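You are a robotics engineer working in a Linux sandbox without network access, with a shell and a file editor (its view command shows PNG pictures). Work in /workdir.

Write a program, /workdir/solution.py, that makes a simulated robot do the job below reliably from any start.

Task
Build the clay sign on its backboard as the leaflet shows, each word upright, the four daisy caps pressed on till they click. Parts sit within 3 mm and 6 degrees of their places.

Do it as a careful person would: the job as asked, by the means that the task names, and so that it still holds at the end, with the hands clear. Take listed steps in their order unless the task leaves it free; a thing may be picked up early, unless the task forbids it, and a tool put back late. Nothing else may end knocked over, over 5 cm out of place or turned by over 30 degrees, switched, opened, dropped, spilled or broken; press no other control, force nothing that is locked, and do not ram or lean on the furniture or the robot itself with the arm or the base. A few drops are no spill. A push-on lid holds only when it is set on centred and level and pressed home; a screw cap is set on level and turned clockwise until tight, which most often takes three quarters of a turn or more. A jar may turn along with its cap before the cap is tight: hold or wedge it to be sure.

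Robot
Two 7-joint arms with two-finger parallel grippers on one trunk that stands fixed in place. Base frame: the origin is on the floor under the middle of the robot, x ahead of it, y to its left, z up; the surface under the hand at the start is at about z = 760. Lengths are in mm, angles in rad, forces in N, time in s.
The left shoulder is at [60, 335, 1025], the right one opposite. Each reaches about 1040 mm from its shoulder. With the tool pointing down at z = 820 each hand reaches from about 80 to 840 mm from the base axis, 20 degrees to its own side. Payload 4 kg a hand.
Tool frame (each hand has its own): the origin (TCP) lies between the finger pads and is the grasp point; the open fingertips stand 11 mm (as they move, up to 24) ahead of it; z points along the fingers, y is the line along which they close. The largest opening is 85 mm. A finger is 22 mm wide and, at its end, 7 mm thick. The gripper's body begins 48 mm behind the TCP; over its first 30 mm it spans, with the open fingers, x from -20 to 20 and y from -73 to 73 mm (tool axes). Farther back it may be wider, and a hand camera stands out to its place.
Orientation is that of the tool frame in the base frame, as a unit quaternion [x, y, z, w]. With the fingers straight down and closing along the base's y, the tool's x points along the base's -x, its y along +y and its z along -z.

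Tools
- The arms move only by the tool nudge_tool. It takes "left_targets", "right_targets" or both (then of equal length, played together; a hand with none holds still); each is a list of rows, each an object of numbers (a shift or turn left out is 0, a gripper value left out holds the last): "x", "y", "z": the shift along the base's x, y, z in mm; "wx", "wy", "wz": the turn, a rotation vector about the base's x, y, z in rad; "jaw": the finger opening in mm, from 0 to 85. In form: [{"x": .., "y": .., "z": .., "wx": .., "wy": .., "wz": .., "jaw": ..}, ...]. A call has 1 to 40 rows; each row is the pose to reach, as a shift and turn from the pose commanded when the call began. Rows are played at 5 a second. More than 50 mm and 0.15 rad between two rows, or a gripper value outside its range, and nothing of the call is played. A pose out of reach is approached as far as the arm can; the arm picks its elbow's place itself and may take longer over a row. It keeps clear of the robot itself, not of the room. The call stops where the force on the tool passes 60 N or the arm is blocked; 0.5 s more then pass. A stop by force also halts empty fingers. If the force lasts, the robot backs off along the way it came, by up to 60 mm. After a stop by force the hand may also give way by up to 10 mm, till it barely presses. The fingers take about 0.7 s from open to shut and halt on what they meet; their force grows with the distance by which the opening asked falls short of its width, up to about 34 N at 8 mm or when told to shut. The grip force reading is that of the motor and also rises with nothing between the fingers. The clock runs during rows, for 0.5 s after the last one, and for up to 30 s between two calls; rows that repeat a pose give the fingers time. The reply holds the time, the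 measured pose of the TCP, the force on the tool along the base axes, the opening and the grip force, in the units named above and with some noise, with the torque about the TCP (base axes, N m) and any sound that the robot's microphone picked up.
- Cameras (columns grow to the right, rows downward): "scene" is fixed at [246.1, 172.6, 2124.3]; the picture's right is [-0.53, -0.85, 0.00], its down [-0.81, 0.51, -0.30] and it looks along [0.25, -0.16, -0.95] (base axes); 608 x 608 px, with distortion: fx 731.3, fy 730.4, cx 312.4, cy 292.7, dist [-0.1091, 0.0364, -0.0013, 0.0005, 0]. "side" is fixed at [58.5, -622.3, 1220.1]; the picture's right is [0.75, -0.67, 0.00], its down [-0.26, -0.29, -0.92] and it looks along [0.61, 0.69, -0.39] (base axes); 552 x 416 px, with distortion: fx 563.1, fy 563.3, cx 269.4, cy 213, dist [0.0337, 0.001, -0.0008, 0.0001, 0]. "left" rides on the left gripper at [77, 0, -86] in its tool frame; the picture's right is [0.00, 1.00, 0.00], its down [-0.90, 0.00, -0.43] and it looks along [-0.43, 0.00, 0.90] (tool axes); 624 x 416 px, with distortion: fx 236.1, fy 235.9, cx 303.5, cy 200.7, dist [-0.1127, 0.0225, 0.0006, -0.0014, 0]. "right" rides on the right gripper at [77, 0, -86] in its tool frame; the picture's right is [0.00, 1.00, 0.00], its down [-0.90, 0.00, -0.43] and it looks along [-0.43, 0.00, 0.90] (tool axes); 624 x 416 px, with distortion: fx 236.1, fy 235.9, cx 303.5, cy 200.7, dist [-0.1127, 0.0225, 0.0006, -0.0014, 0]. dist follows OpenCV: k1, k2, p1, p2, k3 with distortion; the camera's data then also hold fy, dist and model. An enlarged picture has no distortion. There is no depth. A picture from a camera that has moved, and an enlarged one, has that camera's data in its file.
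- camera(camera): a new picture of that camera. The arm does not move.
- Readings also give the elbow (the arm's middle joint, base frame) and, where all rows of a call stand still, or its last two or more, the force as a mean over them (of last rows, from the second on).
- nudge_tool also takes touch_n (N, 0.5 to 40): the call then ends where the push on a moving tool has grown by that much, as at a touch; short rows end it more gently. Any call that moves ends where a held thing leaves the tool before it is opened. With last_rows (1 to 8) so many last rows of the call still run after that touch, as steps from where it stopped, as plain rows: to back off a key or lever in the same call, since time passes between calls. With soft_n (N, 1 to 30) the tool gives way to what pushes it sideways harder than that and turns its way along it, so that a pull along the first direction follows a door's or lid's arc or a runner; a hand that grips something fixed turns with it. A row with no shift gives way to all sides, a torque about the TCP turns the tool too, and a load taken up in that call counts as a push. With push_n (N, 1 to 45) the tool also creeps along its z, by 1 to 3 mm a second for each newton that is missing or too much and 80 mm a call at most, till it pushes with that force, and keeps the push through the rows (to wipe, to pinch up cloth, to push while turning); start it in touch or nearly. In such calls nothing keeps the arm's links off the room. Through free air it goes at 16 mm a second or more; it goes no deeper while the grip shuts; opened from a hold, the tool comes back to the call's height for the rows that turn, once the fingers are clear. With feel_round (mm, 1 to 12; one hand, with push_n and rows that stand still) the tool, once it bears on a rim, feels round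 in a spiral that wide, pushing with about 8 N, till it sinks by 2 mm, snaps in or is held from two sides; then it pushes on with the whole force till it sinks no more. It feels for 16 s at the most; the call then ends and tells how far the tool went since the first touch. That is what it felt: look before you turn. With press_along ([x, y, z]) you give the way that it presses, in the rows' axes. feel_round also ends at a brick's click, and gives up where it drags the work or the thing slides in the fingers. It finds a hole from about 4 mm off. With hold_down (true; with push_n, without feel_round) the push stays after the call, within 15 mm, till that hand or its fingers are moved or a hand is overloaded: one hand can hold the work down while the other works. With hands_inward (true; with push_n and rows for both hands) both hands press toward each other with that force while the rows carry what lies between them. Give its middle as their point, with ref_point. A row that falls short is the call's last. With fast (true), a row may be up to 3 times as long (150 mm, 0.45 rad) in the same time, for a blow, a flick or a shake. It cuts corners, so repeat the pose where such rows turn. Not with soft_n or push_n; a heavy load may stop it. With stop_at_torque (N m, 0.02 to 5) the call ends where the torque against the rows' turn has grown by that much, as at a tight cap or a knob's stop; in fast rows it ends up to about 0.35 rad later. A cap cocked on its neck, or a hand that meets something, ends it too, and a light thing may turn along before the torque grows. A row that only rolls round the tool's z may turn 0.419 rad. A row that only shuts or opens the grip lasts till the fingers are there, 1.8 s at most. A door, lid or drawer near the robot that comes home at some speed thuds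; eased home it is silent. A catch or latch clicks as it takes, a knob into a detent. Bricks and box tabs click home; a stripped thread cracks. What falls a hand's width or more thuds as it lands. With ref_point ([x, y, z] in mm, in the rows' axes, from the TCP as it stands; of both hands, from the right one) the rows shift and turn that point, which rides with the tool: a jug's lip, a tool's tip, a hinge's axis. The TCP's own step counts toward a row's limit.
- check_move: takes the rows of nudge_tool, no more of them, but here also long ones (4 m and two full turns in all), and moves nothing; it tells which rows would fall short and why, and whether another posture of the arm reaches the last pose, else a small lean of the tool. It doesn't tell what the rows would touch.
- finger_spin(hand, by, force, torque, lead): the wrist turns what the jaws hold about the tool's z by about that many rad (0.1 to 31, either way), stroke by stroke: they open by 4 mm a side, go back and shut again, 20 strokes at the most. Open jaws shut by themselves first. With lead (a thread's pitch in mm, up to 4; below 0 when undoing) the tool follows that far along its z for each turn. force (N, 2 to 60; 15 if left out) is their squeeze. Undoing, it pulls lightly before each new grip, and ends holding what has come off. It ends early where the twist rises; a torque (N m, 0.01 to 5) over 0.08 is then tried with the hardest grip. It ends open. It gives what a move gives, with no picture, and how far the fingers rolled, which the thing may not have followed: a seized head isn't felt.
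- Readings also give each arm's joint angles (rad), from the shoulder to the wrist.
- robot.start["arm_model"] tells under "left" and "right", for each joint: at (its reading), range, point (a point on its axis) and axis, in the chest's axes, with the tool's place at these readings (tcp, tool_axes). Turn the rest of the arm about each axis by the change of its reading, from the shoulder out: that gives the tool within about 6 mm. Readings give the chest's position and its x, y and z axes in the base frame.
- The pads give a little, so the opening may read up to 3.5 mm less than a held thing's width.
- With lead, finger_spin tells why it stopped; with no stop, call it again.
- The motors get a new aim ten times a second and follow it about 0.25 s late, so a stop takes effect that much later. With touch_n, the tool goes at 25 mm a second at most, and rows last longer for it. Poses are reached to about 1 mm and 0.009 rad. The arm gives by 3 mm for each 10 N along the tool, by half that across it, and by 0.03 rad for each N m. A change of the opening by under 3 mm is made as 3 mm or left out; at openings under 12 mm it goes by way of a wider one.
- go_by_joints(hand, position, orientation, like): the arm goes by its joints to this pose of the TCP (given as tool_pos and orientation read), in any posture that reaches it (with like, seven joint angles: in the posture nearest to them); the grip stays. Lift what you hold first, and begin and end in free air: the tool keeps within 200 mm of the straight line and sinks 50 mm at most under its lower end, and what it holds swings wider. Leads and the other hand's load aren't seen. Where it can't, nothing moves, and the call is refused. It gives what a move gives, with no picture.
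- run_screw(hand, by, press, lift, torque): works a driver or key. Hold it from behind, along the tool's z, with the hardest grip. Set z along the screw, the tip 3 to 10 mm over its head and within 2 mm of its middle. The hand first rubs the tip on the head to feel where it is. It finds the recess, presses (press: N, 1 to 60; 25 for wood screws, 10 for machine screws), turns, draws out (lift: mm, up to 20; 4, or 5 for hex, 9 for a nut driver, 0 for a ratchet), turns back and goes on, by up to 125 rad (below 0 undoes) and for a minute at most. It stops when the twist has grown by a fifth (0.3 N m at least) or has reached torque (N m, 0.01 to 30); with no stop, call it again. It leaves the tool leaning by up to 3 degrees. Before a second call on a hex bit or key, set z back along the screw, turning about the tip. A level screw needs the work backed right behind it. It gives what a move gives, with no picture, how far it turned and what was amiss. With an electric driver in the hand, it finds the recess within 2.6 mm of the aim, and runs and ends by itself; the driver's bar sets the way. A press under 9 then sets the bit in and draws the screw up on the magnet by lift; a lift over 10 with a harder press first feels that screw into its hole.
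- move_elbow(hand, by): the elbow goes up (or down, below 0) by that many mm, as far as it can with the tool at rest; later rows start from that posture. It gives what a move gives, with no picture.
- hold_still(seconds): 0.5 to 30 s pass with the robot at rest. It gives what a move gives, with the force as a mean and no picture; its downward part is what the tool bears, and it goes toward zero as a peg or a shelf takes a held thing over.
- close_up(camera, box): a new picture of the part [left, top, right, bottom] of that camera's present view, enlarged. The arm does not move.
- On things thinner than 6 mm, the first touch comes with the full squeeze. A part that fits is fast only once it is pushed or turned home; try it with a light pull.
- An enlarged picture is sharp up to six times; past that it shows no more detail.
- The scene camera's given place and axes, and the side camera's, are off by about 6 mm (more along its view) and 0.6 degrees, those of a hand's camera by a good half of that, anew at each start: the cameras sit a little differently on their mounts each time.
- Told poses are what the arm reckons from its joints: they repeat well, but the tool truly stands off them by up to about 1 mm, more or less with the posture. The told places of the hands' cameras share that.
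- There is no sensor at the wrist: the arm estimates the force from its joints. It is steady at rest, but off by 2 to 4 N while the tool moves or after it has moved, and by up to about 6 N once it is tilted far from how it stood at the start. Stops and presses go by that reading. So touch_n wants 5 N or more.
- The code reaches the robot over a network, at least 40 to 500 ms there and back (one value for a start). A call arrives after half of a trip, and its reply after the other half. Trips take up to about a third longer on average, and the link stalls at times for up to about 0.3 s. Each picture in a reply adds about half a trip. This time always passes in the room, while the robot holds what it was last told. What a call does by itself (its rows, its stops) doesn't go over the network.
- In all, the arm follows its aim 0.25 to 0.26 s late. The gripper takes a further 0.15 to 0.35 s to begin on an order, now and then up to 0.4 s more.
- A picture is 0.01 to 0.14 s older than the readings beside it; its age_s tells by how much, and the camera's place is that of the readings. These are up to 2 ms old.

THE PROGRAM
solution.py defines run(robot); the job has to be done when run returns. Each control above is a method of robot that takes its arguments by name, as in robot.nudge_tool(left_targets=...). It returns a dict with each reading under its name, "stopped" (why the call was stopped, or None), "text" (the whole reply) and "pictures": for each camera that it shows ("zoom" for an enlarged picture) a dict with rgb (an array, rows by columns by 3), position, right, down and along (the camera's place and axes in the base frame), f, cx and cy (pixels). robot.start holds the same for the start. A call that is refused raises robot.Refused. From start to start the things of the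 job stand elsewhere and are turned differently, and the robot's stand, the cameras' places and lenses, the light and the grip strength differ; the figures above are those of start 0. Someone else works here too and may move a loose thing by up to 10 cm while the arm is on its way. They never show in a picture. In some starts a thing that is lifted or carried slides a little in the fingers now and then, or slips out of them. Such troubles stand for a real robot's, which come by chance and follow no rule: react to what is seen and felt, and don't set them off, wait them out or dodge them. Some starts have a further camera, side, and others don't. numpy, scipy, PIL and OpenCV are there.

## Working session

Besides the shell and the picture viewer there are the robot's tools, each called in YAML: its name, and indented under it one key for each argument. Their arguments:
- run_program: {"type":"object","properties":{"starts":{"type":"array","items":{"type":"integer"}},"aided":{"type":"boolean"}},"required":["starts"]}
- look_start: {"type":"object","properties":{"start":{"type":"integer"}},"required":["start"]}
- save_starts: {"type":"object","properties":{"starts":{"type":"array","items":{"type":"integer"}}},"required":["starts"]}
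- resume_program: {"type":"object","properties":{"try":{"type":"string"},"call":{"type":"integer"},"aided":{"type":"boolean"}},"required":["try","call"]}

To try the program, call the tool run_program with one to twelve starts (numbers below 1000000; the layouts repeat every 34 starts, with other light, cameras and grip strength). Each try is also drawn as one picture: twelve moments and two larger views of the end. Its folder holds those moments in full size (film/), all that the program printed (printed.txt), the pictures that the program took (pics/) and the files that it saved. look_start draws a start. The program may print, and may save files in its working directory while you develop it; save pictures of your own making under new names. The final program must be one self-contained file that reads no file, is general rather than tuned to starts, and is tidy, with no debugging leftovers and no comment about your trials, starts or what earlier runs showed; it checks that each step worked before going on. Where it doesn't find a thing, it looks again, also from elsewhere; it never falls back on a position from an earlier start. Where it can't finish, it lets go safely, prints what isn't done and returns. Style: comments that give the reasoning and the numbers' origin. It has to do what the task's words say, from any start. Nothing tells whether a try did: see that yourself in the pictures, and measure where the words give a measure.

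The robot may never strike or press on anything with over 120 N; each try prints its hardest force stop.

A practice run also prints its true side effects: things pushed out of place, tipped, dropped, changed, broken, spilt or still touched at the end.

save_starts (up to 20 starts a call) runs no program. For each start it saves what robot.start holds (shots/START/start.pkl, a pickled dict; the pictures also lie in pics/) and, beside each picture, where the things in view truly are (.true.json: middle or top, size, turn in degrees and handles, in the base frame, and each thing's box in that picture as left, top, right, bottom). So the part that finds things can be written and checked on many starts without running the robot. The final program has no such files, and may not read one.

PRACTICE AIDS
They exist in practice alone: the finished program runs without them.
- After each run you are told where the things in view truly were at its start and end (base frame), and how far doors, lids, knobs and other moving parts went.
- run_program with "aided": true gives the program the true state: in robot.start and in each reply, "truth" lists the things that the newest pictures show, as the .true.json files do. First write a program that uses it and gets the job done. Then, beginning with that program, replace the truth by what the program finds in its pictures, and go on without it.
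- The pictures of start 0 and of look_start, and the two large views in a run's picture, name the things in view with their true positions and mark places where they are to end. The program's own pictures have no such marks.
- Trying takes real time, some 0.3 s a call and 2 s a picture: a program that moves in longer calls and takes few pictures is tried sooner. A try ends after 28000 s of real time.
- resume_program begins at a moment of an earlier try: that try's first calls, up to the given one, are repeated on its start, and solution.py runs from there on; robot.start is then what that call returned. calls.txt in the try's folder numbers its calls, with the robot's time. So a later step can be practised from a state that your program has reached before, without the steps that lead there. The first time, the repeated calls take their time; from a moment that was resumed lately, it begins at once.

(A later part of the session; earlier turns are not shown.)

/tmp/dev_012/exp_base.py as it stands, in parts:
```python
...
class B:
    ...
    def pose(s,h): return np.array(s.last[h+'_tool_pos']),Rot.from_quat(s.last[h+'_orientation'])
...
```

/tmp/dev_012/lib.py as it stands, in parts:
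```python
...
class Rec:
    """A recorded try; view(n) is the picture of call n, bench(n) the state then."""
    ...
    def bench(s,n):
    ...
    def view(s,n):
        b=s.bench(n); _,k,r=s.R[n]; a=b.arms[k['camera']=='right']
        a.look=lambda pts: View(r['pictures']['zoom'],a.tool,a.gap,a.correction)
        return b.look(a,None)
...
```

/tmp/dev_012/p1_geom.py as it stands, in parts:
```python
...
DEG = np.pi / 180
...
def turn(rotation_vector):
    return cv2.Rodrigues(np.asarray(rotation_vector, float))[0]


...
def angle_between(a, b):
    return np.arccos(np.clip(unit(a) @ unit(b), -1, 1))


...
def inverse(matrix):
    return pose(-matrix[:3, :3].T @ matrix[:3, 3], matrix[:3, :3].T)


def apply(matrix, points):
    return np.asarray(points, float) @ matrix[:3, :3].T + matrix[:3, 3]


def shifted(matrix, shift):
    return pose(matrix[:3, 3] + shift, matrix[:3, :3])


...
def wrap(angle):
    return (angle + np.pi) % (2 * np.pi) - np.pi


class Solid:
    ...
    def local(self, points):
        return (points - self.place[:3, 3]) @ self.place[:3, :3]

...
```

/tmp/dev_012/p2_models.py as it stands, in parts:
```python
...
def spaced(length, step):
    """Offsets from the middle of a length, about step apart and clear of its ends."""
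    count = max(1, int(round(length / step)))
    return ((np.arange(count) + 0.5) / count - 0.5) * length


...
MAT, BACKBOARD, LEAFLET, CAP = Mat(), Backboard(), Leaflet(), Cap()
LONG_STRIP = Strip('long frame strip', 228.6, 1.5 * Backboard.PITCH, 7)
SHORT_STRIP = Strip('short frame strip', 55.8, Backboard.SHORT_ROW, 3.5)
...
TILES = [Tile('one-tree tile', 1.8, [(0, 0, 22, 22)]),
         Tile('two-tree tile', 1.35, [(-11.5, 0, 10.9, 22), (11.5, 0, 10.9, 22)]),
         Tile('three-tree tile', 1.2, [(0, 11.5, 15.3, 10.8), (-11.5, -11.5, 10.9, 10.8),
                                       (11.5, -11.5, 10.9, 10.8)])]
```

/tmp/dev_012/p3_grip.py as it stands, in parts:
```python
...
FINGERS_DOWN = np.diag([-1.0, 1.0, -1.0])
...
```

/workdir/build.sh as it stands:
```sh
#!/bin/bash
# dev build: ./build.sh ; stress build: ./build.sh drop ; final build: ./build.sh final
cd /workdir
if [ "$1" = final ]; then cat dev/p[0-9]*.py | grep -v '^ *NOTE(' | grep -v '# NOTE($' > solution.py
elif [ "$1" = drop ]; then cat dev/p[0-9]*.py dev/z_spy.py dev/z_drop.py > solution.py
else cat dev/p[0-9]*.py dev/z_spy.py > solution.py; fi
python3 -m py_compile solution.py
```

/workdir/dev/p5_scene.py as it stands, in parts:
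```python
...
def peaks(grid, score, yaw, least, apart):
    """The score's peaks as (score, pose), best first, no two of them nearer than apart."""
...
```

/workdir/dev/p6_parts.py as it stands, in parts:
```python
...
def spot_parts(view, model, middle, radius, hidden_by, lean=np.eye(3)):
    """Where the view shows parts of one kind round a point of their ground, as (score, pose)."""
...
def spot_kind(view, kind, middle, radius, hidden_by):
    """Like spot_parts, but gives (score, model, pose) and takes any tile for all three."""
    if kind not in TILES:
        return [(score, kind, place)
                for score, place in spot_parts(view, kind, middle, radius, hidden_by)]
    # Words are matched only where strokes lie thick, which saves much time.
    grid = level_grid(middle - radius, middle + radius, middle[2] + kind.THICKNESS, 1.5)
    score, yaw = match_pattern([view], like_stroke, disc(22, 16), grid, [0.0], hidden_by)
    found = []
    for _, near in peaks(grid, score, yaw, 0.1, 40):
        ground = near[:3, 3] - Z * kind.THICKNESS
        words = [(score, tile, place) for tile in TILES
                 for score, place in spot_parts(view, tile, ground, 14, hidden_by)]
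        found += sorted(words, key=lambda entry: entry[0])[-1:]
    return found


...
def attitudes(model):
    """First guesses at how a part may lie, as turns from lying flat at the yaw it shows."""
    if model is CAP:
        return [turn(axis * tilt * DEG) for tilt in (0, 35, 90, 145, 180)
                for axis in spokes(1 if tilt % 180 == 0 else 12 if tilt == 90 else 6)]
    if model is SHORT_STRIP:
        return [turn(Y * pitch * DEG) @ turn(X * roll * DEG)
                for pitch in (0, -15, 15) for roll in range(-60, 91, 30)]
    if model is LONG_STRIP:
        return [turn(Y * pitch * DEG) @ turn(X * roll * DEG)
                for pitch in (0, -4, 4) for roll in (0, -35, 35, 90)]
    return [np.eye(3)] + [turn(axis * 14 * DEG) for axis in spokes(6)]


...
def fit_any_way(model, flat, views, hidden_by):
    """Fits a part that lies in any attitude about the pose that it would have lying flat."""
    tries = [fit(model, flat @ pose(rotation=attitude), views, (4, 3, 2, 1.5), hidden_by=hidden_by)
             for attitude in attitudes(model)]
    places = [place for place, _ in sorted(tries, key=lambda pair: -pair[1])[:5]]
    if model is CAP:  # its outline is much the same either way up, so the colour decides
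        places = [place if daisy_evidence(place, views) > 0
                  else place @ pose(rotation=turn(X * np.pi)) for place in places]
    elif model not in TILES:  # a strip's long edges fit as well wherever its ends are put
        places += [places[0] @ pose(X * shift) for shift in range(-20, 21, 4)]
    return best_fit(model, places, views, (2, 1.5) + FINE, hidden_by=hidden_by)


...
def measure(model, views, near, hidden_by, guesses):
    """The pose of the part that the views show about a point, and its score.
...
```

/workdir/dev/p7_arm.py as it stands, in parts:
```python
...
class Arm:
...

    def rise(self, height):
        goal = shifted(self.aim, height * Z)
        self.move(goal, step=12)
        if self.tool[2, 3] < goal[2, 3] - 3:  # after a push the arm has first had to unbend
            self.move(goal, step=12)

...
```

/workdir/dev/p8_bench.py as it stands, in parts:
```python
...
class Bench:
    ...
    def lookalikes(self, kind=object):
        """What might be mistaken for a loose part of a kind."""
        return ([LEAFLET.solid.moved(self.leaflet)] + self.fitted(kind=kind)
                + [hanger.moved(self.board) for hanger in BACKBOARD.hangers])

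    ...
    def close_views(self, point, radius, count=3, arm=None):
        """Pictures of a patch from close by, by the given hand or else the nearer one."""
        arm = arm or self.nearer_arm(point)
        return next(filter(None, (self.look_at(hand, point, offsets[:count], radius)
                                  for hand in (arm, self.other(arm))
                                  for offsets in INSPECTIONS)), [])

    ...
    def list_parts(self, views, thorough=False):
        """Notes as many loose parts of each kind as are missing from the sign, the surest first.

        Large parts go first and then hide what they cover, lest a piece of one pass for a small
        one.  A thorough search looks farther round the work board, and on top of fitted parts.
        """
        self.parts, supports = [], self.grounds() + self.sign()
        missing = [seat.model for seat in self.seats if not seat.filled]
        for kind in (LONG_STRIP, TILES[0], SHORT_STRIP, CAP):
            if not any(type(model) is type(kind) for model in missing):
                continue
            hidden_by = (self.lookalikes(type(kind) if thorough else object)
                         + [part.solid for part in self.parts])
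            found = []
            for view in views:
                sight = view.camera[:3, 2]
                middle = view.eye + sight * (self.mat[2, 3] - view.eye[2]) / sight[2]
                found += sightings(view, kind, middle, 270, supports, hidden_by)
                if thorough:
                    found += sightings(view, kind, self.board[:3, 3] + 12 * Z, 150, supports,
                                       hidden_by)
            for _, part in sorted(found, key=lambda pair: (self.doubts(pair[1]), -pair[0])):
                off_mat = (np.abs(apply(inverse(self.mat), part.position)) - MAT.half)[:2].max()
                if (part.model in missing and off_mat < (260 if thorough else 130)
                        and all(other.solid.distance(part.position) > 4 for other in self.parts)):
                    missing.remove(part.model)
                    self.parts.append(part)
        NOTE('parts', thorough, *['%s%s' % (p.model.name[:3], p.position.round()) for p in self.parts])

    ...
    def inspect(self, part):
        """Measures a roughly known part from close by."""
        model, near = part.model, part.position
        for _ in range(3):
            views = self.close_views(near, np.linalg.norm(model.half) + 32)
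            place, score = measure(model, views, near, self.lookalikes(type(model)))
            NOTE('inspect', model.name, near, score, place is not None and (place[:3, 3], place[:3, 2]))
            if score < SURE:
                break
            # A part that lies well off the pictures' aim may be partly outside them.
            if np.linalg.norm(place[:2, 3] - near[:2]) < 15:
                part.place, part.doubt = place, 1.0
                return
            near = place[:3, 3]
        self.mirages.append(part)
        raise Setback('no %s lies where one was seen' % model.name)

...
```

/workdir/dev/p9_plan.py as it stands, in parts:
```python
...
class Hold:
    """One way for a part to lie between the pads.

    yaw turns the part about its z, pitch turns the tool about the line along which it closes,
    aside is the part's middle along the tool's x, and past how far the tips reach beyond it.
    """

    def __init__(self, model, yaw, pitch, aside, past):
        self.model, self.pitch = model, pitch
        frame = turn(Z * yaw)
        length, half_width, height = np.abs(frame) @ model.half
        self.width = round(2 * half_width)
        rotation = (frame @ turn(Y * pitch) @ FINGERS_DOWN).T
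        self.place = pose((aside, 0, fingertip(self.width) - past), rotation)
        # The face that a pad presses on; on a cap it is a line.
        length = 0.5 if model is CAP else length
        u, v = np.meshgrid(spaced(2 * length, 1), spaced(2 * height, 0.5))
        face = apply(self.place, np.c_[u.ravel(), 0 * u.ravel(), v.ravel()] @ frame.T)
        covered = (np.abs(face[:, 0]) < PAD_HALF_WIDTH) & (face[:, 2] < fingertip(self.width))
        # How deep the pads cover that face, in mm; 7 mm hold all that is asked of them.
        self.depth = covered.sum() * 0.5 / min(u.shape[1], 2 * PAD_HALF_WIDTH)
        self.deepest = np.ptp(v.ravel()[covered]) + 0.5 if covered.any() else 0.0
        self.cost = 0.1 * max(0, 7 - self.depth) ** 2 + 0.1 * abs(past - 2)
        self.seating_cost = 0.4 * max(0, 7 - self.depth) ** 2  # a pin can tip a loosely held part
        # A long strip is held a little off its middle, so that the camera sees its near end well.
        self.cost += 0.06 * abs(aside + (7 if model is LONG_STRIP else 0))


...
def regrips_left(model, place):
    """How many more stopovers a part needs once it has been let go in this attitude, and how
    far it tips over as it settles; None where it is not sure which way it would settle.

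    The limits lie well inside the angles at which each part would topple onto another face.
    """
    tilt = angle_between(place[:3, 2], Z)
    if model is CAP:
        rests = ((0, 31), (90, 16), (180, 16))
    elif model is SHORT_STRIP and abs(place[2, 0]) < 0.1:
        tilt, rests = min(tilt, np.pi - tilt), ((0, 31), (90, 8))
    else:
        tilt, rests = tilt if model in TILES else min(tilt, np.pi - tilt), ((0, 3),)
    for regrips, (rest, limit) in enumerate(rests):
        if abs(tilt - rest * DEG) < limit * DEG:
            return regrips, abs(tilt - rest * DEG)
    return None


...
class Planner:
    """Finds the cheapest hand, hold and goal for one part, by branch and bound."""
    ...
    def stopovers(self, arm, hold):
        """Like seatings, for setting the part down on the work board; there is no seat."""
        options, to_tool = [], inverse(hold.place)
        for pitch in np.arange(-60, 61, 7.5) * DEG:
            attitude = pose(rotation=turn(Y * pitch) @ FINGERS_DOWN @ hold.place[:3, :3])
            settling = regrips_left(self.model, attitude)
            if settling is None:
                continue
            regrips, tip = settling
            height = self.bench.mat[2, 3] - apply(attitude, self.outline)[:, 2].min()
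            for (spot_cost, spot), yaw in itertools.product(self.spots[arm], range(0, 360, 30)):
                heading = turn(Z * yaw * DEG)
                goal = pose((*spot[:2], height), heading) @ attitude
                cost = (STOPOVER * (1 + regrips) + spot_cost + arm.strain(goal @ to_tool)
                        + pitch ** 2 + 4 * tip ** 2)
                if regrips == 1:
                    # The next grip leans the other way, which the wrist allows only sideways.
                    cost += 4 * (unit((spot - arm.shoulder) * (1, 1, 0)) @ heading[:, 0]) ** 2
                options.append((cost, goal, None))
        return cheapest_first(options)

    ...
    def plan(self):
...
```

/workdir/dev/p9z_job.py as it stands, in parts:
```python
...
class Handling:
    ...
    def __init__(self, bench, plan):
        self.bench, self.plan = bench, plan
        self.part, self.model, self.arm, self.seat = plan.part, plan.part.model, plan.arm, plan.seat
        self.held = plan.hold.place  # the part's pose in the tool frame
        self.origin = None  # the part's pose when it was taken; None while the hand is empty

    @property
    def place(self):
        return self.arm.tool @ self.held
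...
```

```bash
cd /workdir; cat /tmp/t26.py; echo -----; cat /tmp/t27.py; echo -----; cat /tmp/cases.py; ls runs | tail -30; nproc
```

```text
exec(open('/workdir/dev/lib.py').read().replace("os.path.abspath(__file__)","'/workdir/dev/lib.py'"))
import time,sys
C=pickle.load(open('/tmp/cases_014.pkl','rb')); R=Rec('014_start122'); b=R.bench(30); seen={}
for i,c in enumerate(C):
    t=c['truth']
    if c['score']>=0.8 and not ('tile' in c['name'] and t and t['tilt']>20): continue
    key=(c['run'],str(t and t['centre'])); seen[key]=seen.get(key,0)+1
    if seen[key]>3 or c['name']=='daisy cap' and c['score']>0.74: continue
    st=c['state']; b.mat,b.board,b.leaflet=st['mat'],st['board'],st['leaflet']
    for x,f in zip(b.seats,st['filled']): x.filled=f
    vs=[]
    for p in c['pics']: v=View(*p[:4]); v.cover=p[4]; vs.append(v)
    m=MODELS[c['name']]; t0=time.time()
    g=[b.board@s.local for s in b.seats if s.model is m and not s.filled and np.linalg.norm((b.board@s.local)[:3,3]-c['near'])<40]
    p,s=measure(m,vs,c['near'],b.lookalikes(type(m)),g)
    print(i,c['run'],c['name'][:9],c['score'],'->',round(s,2),p is not None and (p[:3,3],round(angle_between(p[:3,2],Z)/DEG),round(np.arctan2(p[1,0],p[0,0])/DEG)),t and (t['centre'],t['tilt'],t['yaw']),round(time.time()-t0,1),flush=True)
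-----
exec(open('/workdir/dev/lib.py').read().replace("os.path.abspath(__file__)","'/workdir/dev/lib.py'"))
import re
for run in ('014_start117','014_start118','014_start127','014_start106'):
    R=Rec(run); shots=[]; last=None
    for l in open(f'/workdir/runs/{run}/log.txt'):
        m=re.match(r'#(\d+) close_up',l)
        if m: shots.append(int(m[1]))
        if l.startswith('>> parts True') or (run=='014_start106' and l.startswith('>> parts') and 'thr[' in l): last=shots[-12:] if 'True' in l else shots[-4:]
    b=R.bench(last[-1]); T={tuple(t['centre']):t['tilt'] for n in last for t in R.R[n][2]['truth'] if 'tile' in t['name']}
    print(run,T)
    hid=[LEAFLET.solid.moved(b.leaflet)]+[h.moved(b.board) for h in BACKBOARD.hangers]
    for n in last:
        view=R.view(n); sight=view.camera[:3,2]; middle=view.eye+sight*(b.mat[2,3]-view.eye[2])/sight[2]
        for middle,radius in ((middle,270),(b.board[:3,3]+12*Z,150))[1:]:
            grid=level_grid(middle-radius,middle+radius,middle[2]+16,1.5)
            score,yaw=match_pattern([view],like_stroke,disc(22,16),grid,[0.0],hid); row=[]
            for s,near in peaks(grid,score,yaw,0.1,40):
                w=[(round(q,2),t.name[:3]) for t in TILES for q,p in spot_parts(view,t,near[:3,3]-16*Z,14,hid)]
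                row.append('%.2f@(%d,%d)%s'%(s,near[0,3],near[1,3],max(w) if w else ''))
            print('  ',n,*row)
-----
# collect every inspection (3 views + truth) of the stress runs
exec(open('/workdir/dev/lib.py').read().replace("os.path.abspath(__file__)","'/workdir/dev/lib.py'"))
import re,sys
out=[]
for f in sorted(glob.glob('/workdir/runs/%s_*/log.txt'%sys.argv[1])):
    run=f.split('/')[-2]; R=Rec(run); shots=[]
    for l in open(f):
        m=re.match(r'#(\d+) close_up',l)
        if m: shots.append(int(m[1]))
        m=re.match(r'>> inspect (.*?) \[(.*?)\] ([\d.]+) ',l)
        if m:
            ns=shots[-3:]; near=np.array(m[2].split(),float); b=R.bench(ns[-1])
            pics=[]
            for n in ns:
                bb=R.bench(n); a=bb.arms[R.R[n][1]['camera']=='right']; v=R.view(n)
                pics.append((R.R[n][2]['pictures']['zoom'],a.tool,a.gap,a.correction,v.cover))
            T=[t for n in ns for t in R.R[n][2].get('truth',[]) if t['name'].split()[-1]==m[1].split()[-1] and (t['name'][:4]==m[1][:4] or 'tile' in m[1])]
            T.sort(key=lambda t:np.linalg.norm(np.array(t['centre'])[:2]-near[:2]))
            out.append(dict(run=run,ns=ns,name=m[1],near=near,score=float(m[3]),pics=pics,truth=T[0] if T else None,state=R.R[ns[-1]][1]['state']))
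pickle.dump(out,open('/tmp/cases_%s.pkl'%sys.argv[1],'wb')); print(len(out))
012_start12
012_start14
012_start21
012_start26
012_start35
012_start65
013_start100
013_start101
013_start68
013_start71
013_start73
013_start74
013_start75
013_start77
013_start81
013_start86
013_start92
013_start95
014_start104
014_start106
014_start110
014_start117
014_start118
014_start119
014_start121
014_start122
014_start124
014_start125
014_start127
014_start130
2
```

```bash
cd /workdir; python3 - <<'EOF'
import re
def sub(path, old, new):
    s=open(path).read(); assert s.count(old)==1,(path,old,s.count(old)); open(path,'w').write(s.replace(old,new))

# 1. inspect passes guesses
sub('dev/p8_bench.py','''        model, near = part.model, part.position
        for _ in range(3):
            views = self.close_views(near, np.linalg.norm(model.half) + 32)
            place, score = measure(model, views, near, self.lookalikes(type(model)))
''','''        model, near = part.model, part.position
        # A part that has fallen into its seat merges with its neighbours when seen from above.
        guesses = [self.board @ seat.local for seat in self.seats
                   if seat.model is model and not seat.filled
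                   and np.linalg.norm(apply(self.board, seat.local[:3, 3]) - near) < 40]
        for _ in range(3):
            views = self.close_views(near, np.linalg.norm(model.half) + 32)
            place, score = measure(model, views, near, self.lookalikes(type(model)), guesses)
''')
sub('dev/p8_bench.py','''            near = place[:3, 3]
        self.mirages''','''            near, guesses = place[:3, 3], [place]
        self.mirages''')
# 2.
sub('dev/p6_parts.py','for shift in range(-20, 21, 4)]','for shift in spaced(1.5 * model.half[0], 4)]')
# 3. thorough search
sub('dev/p8_bench.py','''            hidden_by = (self.lookalikes(type(kind) if thorough else object)
                         + [part.solid for part in self.parts])
''','''            # Tiles differ by their words, so a fitted one can't pass for a missing one.
            masked = object if not thorough else () if kind in TILES else type(kind)
            hidden_by = self.lookalikes(masked) + [part.solid for part in self.parts]
''')
sub('dev/p6_parts.py','''    for _, near in peaks(grid, score, yaw, 0.1, 40):
        ground = near[:3, 3] - Z * kind.THICKNESS
        words = [(score, tile, place) for tile in TILES
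                 for score, place in spot_parts(view, tile, ground, 14, hidden_by)]
        found += sorted(words, key=lambda entry: entry[0])[-1:]
    return found
''','''    for thickness, near in peaks(grid, score, yaw, 0.1, 40):
        ground = near[:3, 3] - Z * kind.THICKNESS
        words = [(score, tile, place) for tile in TILES
                 for score, place in spot_parts(view, tile, ground, 14, hidden_by)]
        if words:
            found.append(max(words, key=lambda entry: entry[0]))
        elif thickness > 0.18:  # a leaning tile's word is too distorted to be read from here
            found += [(thickness - 1, tile, near) for tile in TILES]
    return found
''')
# 4. long strip on its side
sub('dev/p9_plan.py','''    yaw turns the part about its z, pitch turns the tool about the line along which it closes,
    aside is the part's middle along the tool's x, and past how far the tips reach beyond it.
    """

    def __init__(self, model, yaw, pitch, aside, past):
        self.model, self.pitch = model, pitch
        frame = turn(Z * yaw)
''','''    The fingers close along the frame's y, given in the part's axes; pitch turns the tool about
    that line, aside is the part's middle along the tool's x, and past how far the tips reach
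    beyond it.
    """

    def __init__(self, model, frame, pitch, aside, past):
        self.model, self.pitch = model, pitch
''')
sub('dev/p9_plan.py','''    if model is CAP:
        turns = [(0, pitch) for pitch in steep + [180 - pitch for pitch in steep] + [-90, 90]]
    elif model is SHORT_STRIP:
        turns = [(0, pitch) for pitch in steep] + [(90, pitch) for pitch in steep + [75, -75]]
    else:
        turns = itertools.product([0] if model is LONG_STRIP else [0, 90, 180, 270], steep)
    asides = range(-21, 22, 7) if model is LONG_STRIP else range(-8, 9, 2)
    groups = [[Hold(model, yaw * DEG, wrap(pitch * DEG), aside, past)
               for aside in asides for past in np.arange(-4, 5.1, 1.0)] for yaw, pitch in turns]
''','''    frames = [turn(Z * yaw * DEG) for yaw in (0, 90, 180, 270)]
    turns = list(itertools.product(frames if model in TILES else frames[:1], steep))
    if model is CAP:  # lying or upside down
        turns += [(frames[0], pitch) for pitch in [180 - pitch for pitch in steep] + [-90, 90]]
    elif model is SHORT_STRIP:  # by its ends
        turns += [(frames[1], pitch) for pitch in steep + [75, -75]]
    elif model is LONG_STRIP:  # lying on its side
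        turns += [(turn(X * 90 * DEG), 0)]
    asides = range(-21, 22, 7) if model is LONG_STRIP else range(-8, 9, 2)
    groups = [[Hold(model, frame, wrap(pitch * DEG), aside, past) for aside in asides
               for past in np.arange(-4, 5.1, 1.0)] for frame, pitch in turns]
''')
sub('dev/p9_plan.py','''    tilt = angle_between(place[:3, 2], Z)
    if model is CAP:
        rests = ((0, 31), (90, 16), (180, 16))
    elif model is SHORT_STRIP and abs(place[2, 0]) < 0.1:
        tilt, rests = min(tilt, np.pi - tilt), ((0, 31), (90, 8))
    else:
        tilt, rests = tilt if model in TILES else min(tilt, np.pi - tilt), ((0, 3),)
''','''    tilt, rests = angle_between(place[:3, 2], Z), ((0, 3),)
    if model is CAP:
        rests = ((0, 31), (90, 16), (180, 16))
    elif model not in TILES:
        tilt = min(tilt, np.pi - tilt)
        if abs(place[2, 0]) < 0.1:  # level from end to end, it falls flat from up to 57 degrees
            rests = ((0, 31), (90, 8)) if model is SHORT_STRIP else ((0, 46),)
''')
sub('dev/p9_plan.py','''        for pitch in np.arange(-60, 61, 7.5) * DEG:
            attitude = pose(rotation=turn(Y * pitch) @ FINGERS_DOWN @ hold.place[:3, :3])
''','''        leans = [Y * pitch * DEG for pitch in np.arange(-60, 61, 7.5)]
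        if self.model is LONG_STRIP:  # too long to take by its ends, it is rolled over sideways
            leans += [X * roll * DEG for roll in (-45, 45)]
        for lean in leans:
            attitude = pose(rotation=turn(lean) @ FINGERS_DOWN @ hold.place[:3, :3])
''')
sub('dev/p9_plan.py','+ pitch ** 2 + 4 * tip ** 2)','+ lean @ lean + 4 * tip ** 2)')
sub('dev/p7_arm.py','''    def rise(self, height):
        goal = shifted(self.aim, height * Z)
''','''    def rise(self, height, along=Z):
        goal = shifted(self.aim, height * along / along[2])
''')
sub('dev/p9z_job.py','''        self.origin = None
        self.arm.rise(30)
''','''        self.origin = None
        closing = self.arm.aim[:3, 1]  # leaving square to this, neither pad drags the part
        self.arm.rise(30, Z - closing * closing[2])
''')
EOF
./build.sh && echo built
grep -n 'inspect long\|SETBACK\|DROP' runs/014_start122/log.txt | tail -14 | cut -c1-200; grep -c . runs/014_start122/calls.txt
```

```text
built
423:>> inspect long frame strip [577.5   34.91 785.47] 0.73 (array([577.22,  65.64, 787.68]), array([ 1.  , -0.02, -0.01]))
433:>> inspect long frame strip [577.22  65.64 787.68] 0.93 (array([578.15, 110.28, 787.11]), array([ 1.  , -0.02, -0.  ]))
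443:>> inspect long frame strip [578.15 110.28 787.11] 0.96 (array([578.  , 110.3 , 787.26]), array([ 1.  , -0.02,  0.  ]))
444:>> SETBACK no hand can take the long frame strip
499:>> inspect long frame strip [577.32 108.14 785.47] 0.98 (array([578.42, 110.25, 787.51]), array([ 1.  , -0.02,  0.  ]))
500:>> SETBACK no hand can take the long frame strip
555:>> inspect long frame strip [577.04 108.37 785.47] 0.97 (array([578.44, 110.32, 787.68]), array([ 1.  , -0.02,  0.  ]))
556:>> SETBACK no hand can take the long frame strip
611:>> inspect long frame strip [577.47 108.02 785.47] 0.93 (array([578.25, 110.35, 788.39]), array([ 1.  , -0.02, -0.01]))
612:>> SETBACK no hand can take the long frame strip
667:>> inspect long frame strip [577.88 104.42 785.47] 0.97 (array([578.3 , 110.18, 787.64]), array([ 1.  , -0.02,  0.  ]))
668:>> SETBACK no hand can take the long frame strip
723:>> inspect long frame strip [577.34 104.89 785.47] 0.97 (array([578.33, 109.99, 787.44]), array([ 1.  , -0.02,  0.  ]))
724:>> SETBACK no hand can take the long frame strip
408
```

```bash
cd /workdir; cat > /tmp/t28.py <<'EOF'
exec(open('/workdir/dev/lib.py').read().replace("os.path.abspath(__file__)","'/workdir/dev/lib.py'"))
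import re,time
run='014_start122'; R=Rec(run); shots=[]; last=None
for l in open(f'/workdir/runs/{run}/log.txt'):
    m=re.match(r'#(\d+) close_up',l)
    if m: shots.append(int(m[1]))
    if l.startswith('>> inspect long') and '0.96' in l: last=shots[-3:]
print(last); b=R.bench(last[-1]); vs=[R.view(n) for n in last]
part=min((p for p in b.parts if p.model is LONG_STRIP),key=lambda p:np.linalg.norm(p.position-(578,110,787)))
part.place,s=measure(LONG_STRIP,vs,np.array([578.15,110.28,787.11]),b.lookalikes(Strip),[]); part.doubt=1
print(s,part.place, inverse(b.board)@part.place)
t=time.time(); p=Planner(b,part,[s for s in b.seats if s.model is LONG_STRIP and not s.filled]).plan(); print(time.time()-t)
if p: print(p.arm.name,p.hold.width,p.hold.depth,p.hold.place,p.tool,p.goal,p.goal@inverse(p.hold.place),p.cost,sep='\n')
EOF
python3 /tmp/t28.py
```

```text
[238, 240, 242]
0.961622963107827 [[  0.02  -0.     1.   578.  ]
 [  1.    -0.    -0.02 110.31]
 [  0.     1.     0.   787.26]
 [  0.     0.     0.     1.  ]] [[-1.    0.    0.02 -0.63]
 [ 0.02 -0.    1.   -1.65]
 [ 0.    1.    0.    6.29]
 [ 0.    0.    0.    1.  ]]
1.2027587890625
left
9
5.2272727272727275
[[-1.    0.    0.   -7.  ]
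 [ 0.    0.    1.    0.  ]
 [ 0.    1.   -0.   26.33]
 [ 0.    0.    0.    1.  ]]
[[ -0.02  -1.     0.   577.82]
 [ -1.     0.02   0.   103.29]
 [ -0.    -0.    -1.   813.58]
 [  0.     0.     0.     1.  ]]
[[ -0.87  -0.35   0.35 528.75]
 [ -0.5    0.61  -0.61 334.52]
 [  0.    -0.71  -0.71 779.1 ]
 [  0.     0.     0.     1.  ]]
[[  0.87   0.35  -0.35 544.12]
 [  0.5   -0.61   0.61 321.9 ]
 [  0.    -0.71  -0.71 797.72]
 [  0.     0.     0.     1.  ]]
11.698937989761076
```

```bash
cd /workdir; cat > /tmp/t29.py <<'EOF'
exec(open('/workdir/dev/lib.py').read().replace("os.path.abspath(__file__)","'/workdir/dev/lib.py'"))
import re,time
for run in ('014_start117','014_start118','014_start119','014_start127'):
    R=Rec(run); shots=[]; last=None; last4=None
    for l in open(f'/workdir/runs/{run}/log.txt'):
        m=re.match(r'#(\d+) close_up',l)
        if m: shots.append(int(m[1]))
        if l.startswith('>> parts True'): last=shots[-12:]
    if not last: print(run,'none'); continue
    b=R.bench(last[-1]); T={(t['name'],tuple(t['centre'])):t['tilt'] for n in last for t in R.R[n][2]['truth'] if 'tile' in t['name']}
    print(run,T,[s.name for s in b.seats if not s.filled and s.model in TILES])
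    vs=[R.view(n) for n in last]
    t=time.time(); b.list_parts(vs[:4]); print(time.time()-t)
    t=time.time(); b.list_parts(vs,True); print(time.time()-t)
EOF
python3 /tmp/t29.py
```

```text
014_start117 {('word tile', (580.0, 31.0, 789.0)): 0, ('word tile', (607.0, 87.0, 792.0)): 41, ('word tile', (527.0, 272.0, 774.0)): 10} ['two-tree tile', 'three-tree tile']
parts False thr[529. 276. 768.] two[607.  90. 777.] dai[ 457. -250.  766.] dai[ 578. -355.  766.] dai[ 761. -200.  775.] dai[ 709. -333.  775.]
6.317209243774414
parts True thr[529. 272. 768.] two[607.  90. 777.] dai[ 457. -250.  766.] dai[ 579. -354.  766.] dai[ 761. -200.  775.] dai[ 709. -333.  775.]
54.37950587272644
014_start118 {('word tile', (530.0, 132.0, 789.0)): 0, ('word tile', (530.0, 59.0, 789.0)): 0, ('word tile', (531.0, 45.0, 805.0)): 0} ['three-tree tile']
parts False dai[ 722. -254.  766.] dai[467. -98. 775.] dai[633. -85. 775.] dai[744. -89. 766.]
2.3813350200653076
parts True thr[531.  43. 807.] dai[ 721. -254.  766.] dai[467. -98. 775.] dai[632. -85. 775.] dai[551.  79. 805.]
51.89620780944824
014_start119 {('word tile', (530.0, 80.0, 789.0)): 0, ('word tile', (590.0, 50.0, 789.0)): 31, ('word tile', (429.0, 194.0, 777.0)): 0} ['two-tree tile', 'three-tree tile']
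parts False thr[429. 194. 777.] two[596.  45. 777.] dai[ 731. -299.  766.] dai[ 639. -177.  775.] dai[ 702. -190.  775.] dai[ 642. -142.  775.]
6.1123316287994385
parts True thr[429. 194. 777.] two[593.  50. 777.] dai[ 731. -298.  766.] dai[ 639. -177.  775.] dai[ 702. -190.  775.] dai[ 642. -142.  775.]
55.32843637466431
014_start127 {('word tile', (579.0, 31.0, 789.0)): 0, ('word tile', (634.0, 23.0, 793.0)): 27, ('word tile', (495.0, 224.0, 777.0)): 0} ['two-tree tile', 'three-tree tile']
parts False thr[496. 223. 777.] two[641.  17. 777.] dai[ 656. -334.  774.] dai[ 747. -189.  774.] dai[ 738. -329.  774.] dai[ 559. -233.  774.]
8.006027221679688
parts True thr[496. 223. 777.] two[640.  30. 777.] dai[ 656. -334.  774.] dai[ 748. -189.  774.] dai[ 738. -329.  774.] dai[ 559. -233.  774.]
54.470662355422974
```

```bash
cd /workdir; ./build.sh drop
```

```text
(no output)
```

run_program:
  starts: [117,118,119,122,127,125]
  aided: true

```text
start 117: the program ran to its end; ended at 1313 s after 650 calls; force stops 0; side effects: none; picture: runs/015_start117/film.png
truly, at the start (base frame, mm): long frame strip middle [693.0, -40.0, 773.0], turned -89.0 degrees; long frame strip middle [741.0, -45.0, 773.0], turned -91.0 degrees; short frame strip middle [468.0, -177.0, 772.0], turned 84.0 degrees; short frame strip middle [466.0, -327.0, 771.0], turned -132.0 degrees; short frame strip middle [484.0, -78.0, 773.0], turned -126.0 degrees; short frame strip middle [639.0, -272.0, 773.0], turned 54.0 degrees; word tile middle [467.0, 57.0, 776.0], turned 47.0 degrees; word tile middle [734.0, 126.0, 777.0], turned -54.0 degrees; word tile middle [527.0, 272.0, 774.0], turned 117.0 degrees; daisy cap middle [458.0, -249.0, 766.0], turned 66.0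 degrees; daisy cap middle [709.0, -333.0, 775.0], turned -66.0 degrees; daisy cap middle [761.0, -199.0, 775.0], turned -55.0 degrees; daisy cap middle [579.0, -354.0, 766.0], turned 66.0 degrees; sign backboard middle [589.0, -40.0, 783.0], turned -90.0 degrees; sign work board middle [620.0, -40.0, 764.0], turned -90.0 degrees
truly, at the end (base frame, mm): long frame strip middle [546.0, -40.0, 785.0], turned 90.0 degrees; long frame strip middle [619.0, -39.0, 785.0], turned -90.0 degrees; short frame strip middle [583.0, -147.0, 785.0], turned 90.0 degrees; short frame strip middle [582.0, 68.0, 785.0], turned -90.0 degrees; short frame strip middle [582.0, -75.0, 785.0], turned 89.0 degrees; short frame strip middle [582.0, -4.0, 785.0], turned -90.0 degrees; word tile middle [582.0, 33.0, 789.0], turned -91.0 degrees; word tile middle [584.0, -39.0, 789.0], turned -89.0 degrees; word tile middle [582.0, -110.0, 789.0], turned -90.0 degrees; daisy cap middle [546.0, -147.0, 797.0], turned 159.0 degrees; daisy cap middle [618.0, 68.0, 797.0], turned -46.0 degrees; daisy cap middle [618.0, -147.0, 797.0], turned -27.0 degrees; daisy cap middle [546.0, 68.0, 797.0], turned 96.0 degrees
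truly, parts that move: cat's head turns from -20 (shut) to 20 (open) degrees: -0 at the start, -0 to -0 on the way, -0 at the end
Setback: the right hand was made to drop its load.
Setback: the left hand was stopped in row 4 (left hand): the held thing left the tool; the commanded pose is now the measured one.
Setback: the left hand was made to drop its load.
Setback: the left hand was made to drop its load.
Setback: the right hand was made to drop its load.
Setback: the right hand was made to drop its load.
Setback: the left hand was made to drop its load.
Setback: the right hand was made to drop its load.
Setback: the right hand was made to drop its load.
The sign is finished.

start 118: the program ran to its end; ended at 1454 s after 680 calls; force stops 0; side effects: none; picture: runs/015_start118/film.png
truly, at the start (base frame, mm): long frame strip middle [643.0, 60.0, 773.0], turned -89.0 degrees; long frame strip middle [691.0, 55.0, 773.0], turned -91.0 degrees; short frame strip middle [445.0, -252.0, 770.0], turned 16.0 degrees; short frame strip middle [591.0, -207.0, 773.0], turned 61.0 degrees; short frame strip middle [565.0, -120.0, 773.0], turned -89.0 degrees; short frame strip middle [666.0, -233.0, 773.0], turned -62.0 degrees; word tile middle [631.0, 363.0, 776.0], turned 112.0 degrees; word tile middle [678.0, 240.0, 777.0], turned -38.0 degrees; word tile middle [471.0, 309.0, 777.0], turned 74.0 degrees; daisy cap middle [632.0, -84.0, 775.0], turned 164.0 degrees; daisy cap middle [721.0, -253.0, 766.0], turned 71.0 degrees; daisy cap middle [745.0, -90.0, 766.0], turned -172.0 degrees; daisy cap middle [468.0, -97.0, 775.0], turned -78.0 degrees; sign backboard middle [539.0, 60.0, 783.0], turned -90.0 degrees; sign work board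 middle [570.0, 60.0, 764.0], turned -90.0 degrees
truly, at the end (base frame, mm): long frame strip middle [496.0, 60.0, 785.0], turned -90.0 degrees; long frame strip middle [568.0, 60.0, 785.0], turned -90.0 degrees; short frame strip middle [532.0, 24.0, 785.0], turned -90.0 degrees; short frame strip middle [533.0, 96.0, 785.0], turned -90.0 degrees; short frame strip middle [533.0, -47.0, 785.0], turned 90.0 degrees; short frame strip middle [532.0, 167.0, 785.0], turned 90.0 degrees; word tile middle [531.0, 131.0, 789.0], turned -90.0 degrees; word tile middle [532.0, 59.0, 789.0], turned -90.0 degrees; word tile middle [533.0, -12.0, 789.0], turned -90.0 degrees; daisy cap middle [568.0, -47.0, 797.0], turned -48.0 degrees; daisy cap middle [496.0, -47.0, 797.0], turned -1.0 degrees; daisy cap middle [568.0, 168.0, 797.0], turned -126.0 degrees; daisy cap middle [496.0, 168.0, 797.0], turned -58.0 degrees
truly, parts that move: cat's head turns from -20 (shut) to 20 (open) degrees: -0 at the start, -0 to -0 on the way, -0 at the end
Setback: the left hand was made to drop its load.
Setback: the left hand was made to drop its load.
Setback: the right hand was made to drop its load.
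Setback: the left hand was made to drop its load.
Setback: the left hand was made to drop its load.
Setback: the left hand was made to drop its load.
Setback: the left hand was made to drop its load.
Setback: the left hand was made to drop its load.
Setback: the left hand was made to drop its load.
Setback: the right hand was made to drop its load.
The sign is finished.

start 119: the program ran to its end; ended at 1610 s after 744 calls; force stops 0; side effects: none; picture: runs/015_start119/film.png
truly, at the start (base frame, mm): long frame strip middle [643.0, 10.0, 773.0], turned -89.0 degrees; long frame strip middle [691.0, 5.0, 773.0], turned -91.0 degrees; short frame strip middle [651.0, -302.0, 770.0], turned -6.0 degrees; short frame strip middle [499.0, -258.0, 773.0], turned 147.0 degrees; short frame strip middle [574.0, -283.0, 773.0], turned 153.0 degrees; short frame strip middle [410.0, 10.0, 770.0], turned 153.0 degrees; word tile middle [470.0, 297.0, 777.0], turned 103.0 degrees; word tile middle [679.0, 228.0, 777.0], turned -150.0 degrees; word tile middle [429.0, 194.0, 777.0], turned -158.0 degrees; daisy cap middle [729.0, -298.0, 766.0], turned 83.0 degrees; daisy cap middle [642.0, -142.0, 775.0], turned 42.0 degrees; daisy cap middle [698.0, -189.0, 775.0], turned 30.0 degrees; daisy cap middle [638.0, -177.0, 775.0], turned 84.0 degrees; sign backboard middle [539.0, 10.0, 783.0], turned -90.0 degrees; sign work board middle [570.0, 10.0, 764.0], turned -90.0 degrees
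truly, at the end (base frame, mm): long frame strip middle [494.0, 10.0, 785.0], turned -90.0 degrees; long frame strip middle [566.0, 10.0, 785.0], turned -90.0 degrees; short frame strip middle [530.0, -26.0, 785.0], turned -90.0 degrees; short frame strip middle [531.0, 46.0, 785.0], turned -90.0 degrees; short frame strip middle [530.0, 117.0, 785.0], turned -90.0 degrees; short frame strip middle [530.0, -98.0, 785.0], turned 90.0 degrees; word tile middle [531.0, 81.0, 789.0], turned -90.0 degrees; word tile middle [530.0, 10.0, 789.0], turned -90.0 degrees; word tile middle [530.0, -62.0, 789.0], turned -90.0 degrees; daisy cap middle [495.0, -98.0, 811.0], turned -134.0 degrees; daisy cap middle [642.0, -142.0, 775.0], turned 42.0 degrees; daisy cap middle [494.0, -97.0, 798.0], turned -67.0 degrees; daisy cap middle [494.0, 118.0, 797.0], turned 155.0 degrees
truly, parts that move: cat's head turns from -20 (shut) to 20 (open) degrees: -0 at the start, -0 to -0 on the way, -0 at the end
Setback: the left hand was made to drop its load.
Setback: the right hand was made to drop its load.
Setback: the left hand was made to drop its load.
Setback: the left hand was made to drop its load.
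Setback: the left hand was made to drop its load.
Setback: the right hand was made to drop its load.
Setback: the right hand was made to drop its load.
Setback: the right hand was made to drop its load.
Setback: the left hand was made to drop its load.
Setback: no daisy cap lies where one was seen.
Setback: no daisy cap lies where one was seen.
Setback: no daisy cap lies where one was seen.
Setback: no daisy cap lies where one was seen.
Setback: no daisy cap lies where one was seen.
Setback: no daisy cap lies where one was seen.
Setback: no daisy cap lies where one was seen.
Setback: no daisy cap lies where one was seen.
Stopped: stuck.
Not done: lower right cap, upper left cap, upper right cap.

start 122: the program ran to its end; ended at 2056 s after 833 calls; force stops 0; side effects: none; picture: runs/015_start122/film.png
truly, at the start (base frame, mm): long frame strip middle [693.0, 110.0, 773.0], turned -89.0 degrees; long frame strip middle [741.0, 105.0, 773.0], turned -91.0 degrees; short frame strip middle [511.0, -82.0, 773.0], turned 119.0 degrees; short frame strip middle [469.0, 23.0, 771.0], turned 24.0 degrees; short frame strip middle [601.0, -110.0, 773.0], turned 115.0 degrees; short frame strip middle [663.0, -185.0, 773.0], turned -84.0 degrees; word tile middle [568.0, 424.0, 774.0], turned 152.0 degrees; word tile middle [712.0, 300.0, 777.0], turned -95.0 degrees; word tile middle [627.0, 312.0, 777.0], turned 85.0 degrees; daisy cap middle [476.0, -176.0, 775.0], turned -34.0 degrees; daisy cap middle [559.0, -198.0, 770.0], turned 18.0 degrees; daisy cap middle [751.0, -85.0, 775.0], turned -67.0 degrees; daisy cap middle [600.0, -169.0, 775.0], turned -180.0 degrees; sign backboard middle [589.0, 110.0, 783.0], turned -90.0 degrees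; sign work board middle [620.0, 110.0, 764.0], turned -90.0 degrees
truly, at the end (base frame, mm): long frame strip middle [546.0, 110.0, 785.0], turned -90.0 degrees; long frame strip middle [619.0, 110.0, 785.0], turned -90.0 degrees; short frame strip middle [583.0, 217.0, 785.0], turned -90.0 degrees; short frame strip middle [583.0, 146.0, 785.0], turned 90.0 degrees; short frame strip middle [583.0, 74.0, 785.0], turned -90.0 degrees; short frame strip middle [583.0, 3.0, 785.0], turned 90.0 degrees; word tile middle [583.0, 182.0, 789.0], turned -90.0 degrees; word tile middle [583.0, 111.0, 789.0], turned -89.0 degrees; word tile middle [582.0, 38.0, 789.0], turned -90.0 degrees; daisy cap middle [547.0, 218.0, 797.0], turned 78.0 degrees; daisy cap middle [546.0, 3.0, 797.0], turned -41.0 degrees; daisy cap middle [618.0, 3.0, 797.0], turned 32.0 degrees; daisy cap middle [619.0, 218.0, 797.0], turned 63.0 degrees
truly, parts that move: cat's head turns from -20 (shut) to 20 (open) degrees: -0 at the start, -0 to -0 on the way, -0 at the end
Setback: the left hand was made to drop its load.
Setback: the left hand was made to drop its load.
Setback: the left hand was made to drop its load.
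Setback: the left hand was made to drop its load.
Setback: the right hand was made to drop its load.
Setback: the left hand was made to drop its load.
Setback: the left hand was made to drop its load.
Setback: the left hand was made to drop its load.
Setback: the left hand was made to drop its load.
Setback: the left hand was made to drop its load.
Setback: the left hand was made to drop its load.
Setback: the left hand was made to drop its load.
Setback: the left hand was made to drop its load.
Setback: the left hand was made to drop its load.
Setback: the left hand was made to drop its load.
The sign is finished.

start 127: the program ran to its end; ended at 799 s after 424 calls; force stops 0; side effects: none; picture: runs/015_start127/film.png
truly, at the start (base frame, mm): long frame strip middle [693.0, -40.0, 773.0], turned -89.0 degrees; long frame strip middle [741.0, -45.0, 773.0], turned -91.0 degrees; short frame strip middle [530.0, -322.0, 773.0], turned -50.0 degrees; short frame strip middle [458.0, -333.0, 767.0], turned -155.0 degrees; short frame strip middle [496.0, 36.0, 773.0], turned -167.0 degrees; short frame strip middle [459.0, -109.0, 769.0], turned -160.0 degrees; word tile middle [546.0, 146.0, 777.0], turned -173.0 degrees; word tile middle [729.0, 166.0, 777.0], turned 51.0 degrees; word tile middle [495.0, 224.0, 777.0], turned -165.0 degrees; daisy cap middle [558.0, -233.0, 775.0], turned 105.0 degrees; daisy cap middle [738.0, -328.0, 775.0], turned -29.0 degrees; daisy cap middle [744.0, -188.0, 775.0], turned 82.0 degrees; daisy cap middle [657.0, -333.0, 775.0], turned -6.0 degrees; sign backboard middle [589.0, -40.0, 783.0], turned -90.0 degrees; sign work board middle [620.0, -40.0, 764.0], turned -90.0 degrees
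truly, at the end (base frame, mm): long frame strip middle [545.0, -39.0, 785.0], turned -90.0 degrees; long frame strip middle [618.0, -39.0, 785.0], turned 90.0 degrees; short frame strip middle [583.0, 68.0, 785.0], turned 90.0 degrees; short frame strip middle [582.0, -3.0, 785.0], turned -90.0 degrees; short frame strip middle [581.0, -146.0, 785.0], turned 90.0 degrees; short frame strip middle [582.0, -75.0, 785.0], turned 90.0 degrees; word tile middle [582.0, 32.0, 789.0], turned -91.0 degrees; word tile middle [581.0, -39.0, 789.0], turned -92.0 degrees; word tile middle [582.0, -109.0, 789.0], turned -90.0 degrees; daisy cap middle [617.0, -146.0, 797.0], turned -97.0 degrees; daisy cap middle [545.0, -146.0, 797.0], turned 51.0 degrees; daisy cap middle [618.0, 69.0, 797.0], turned 77.0 degrees; daisy cap middle [546.0, 69.0, 797.0], turned 160.0 degrees
Setback: the left hand was made to drop its load.
Setback: the left hand was made to drop its load.
The sign is finished.

start 125: the program ran to its end; ended at 3557 s after 1519 calls; force stops 0; side effects: none; picture: runs/015_start125/film.png
truly, at the start (base frame, mm): long frame strip middle [693.0, 60.0, 773.0], turned -89.0 degrees; long frame strip middle [741.0, 55.0, 773.0], turned -91.0 degrees; short frame strip middle [676.0, -199.0, 773.0], turned 14.0 degrees; short frame strip middle [591.0, -245.0, 770.0], turned -113.0 degrees; short frame strip middle [460.0, 20.0, 770.0], turned 133.0 degrees; short frame strip middle [461.0, -107.0, 768.0], turned -178.0 degrees; word tile middle [668.0, 335.0, 777.0], turned 115.0 degrees; word tile middle [712.0, 250.0, 777.0], turned -95.0 degrees; word tile middle [501.0, 358.0, 777.0], turned -49.0 degrees; daisy cap middle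 [598.0, -120.0, 775.0], turned -56.0 degrees; daisy cap middle [756.0, -212.0, 775.0], turned -155.0 degrees; daisy cap middle [713.0, -104.0, 775.0], turned 59.0 degrees; daisy cap middle [504.0, -261.0, 766.0], turned -79.0 degrees; sign backboard middle [589.0, 60.0, 783.0], turned -90.0 degrees; sign work board middle [620.0, 60.0, 764.0], turned -90.0 degrees
truly, at the end (base frame, mm): long frame strip middle [546.0, 61.0, 785.0], turned -90.0 degrees; long frame strip middle [618.0, 60.0, 785.0], turned -90.0 degrees; short frame strip middle [583.0, -46.0, 785.0], turned -90.0 degrees; short frame strip middle [582.0, 96.0, 785.0], turned -90.0 degrees; short frame strip middle [582.0, 25.0, 785.0], turned 90.0 degrees; short frame strip middle [582.0, 168.0, 785.0], turned -89.0 degrees; word tile middle [582.0, 132.0, 789.0], turned -90.0 degrees; word tile middle [582.0, 60.0, 789.0], turned -90.0 degrees; word tile middle [583.0, -10.0, 789.0], turned -90.0 degrees; daisy cap middle [546.0, 168.0, 797.0], turned -54.0 degrees; daisy cap middle [618.0, -47.0, 797.0], turned -57.0 degrees; daisy cap middle [618.0, 168.0, 797.0], turned 39.0 degrees; daisy cap middle [546.0, -47.0, 797.0], turned -72.0 degrees
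truly, parts that move: cat's head turns from -20 (shut) to 20 (open) degrees: -0 at the start, -0 to -0 on the way, -0 at the end
Setback: the left hand was made to drop its load.
Setback: the right hand was made to drop its load.
Setback: the left hand was made to drop its load.
Setback: the left hand was made to drop its load.
Setback: the left hand was made to drop its load.
Setback: the left hand was made to drop its load.
Setback: the left hand was made to drop its load.
Setback: the left hand was made to drop its load.
Setback: the left hand was made to drop its load.
Setback: the left hand was made to drop its load.
Setback: the right hand was made to drop its load.
Setback: the left hand was made to drop its load.
The sign is finished.
```

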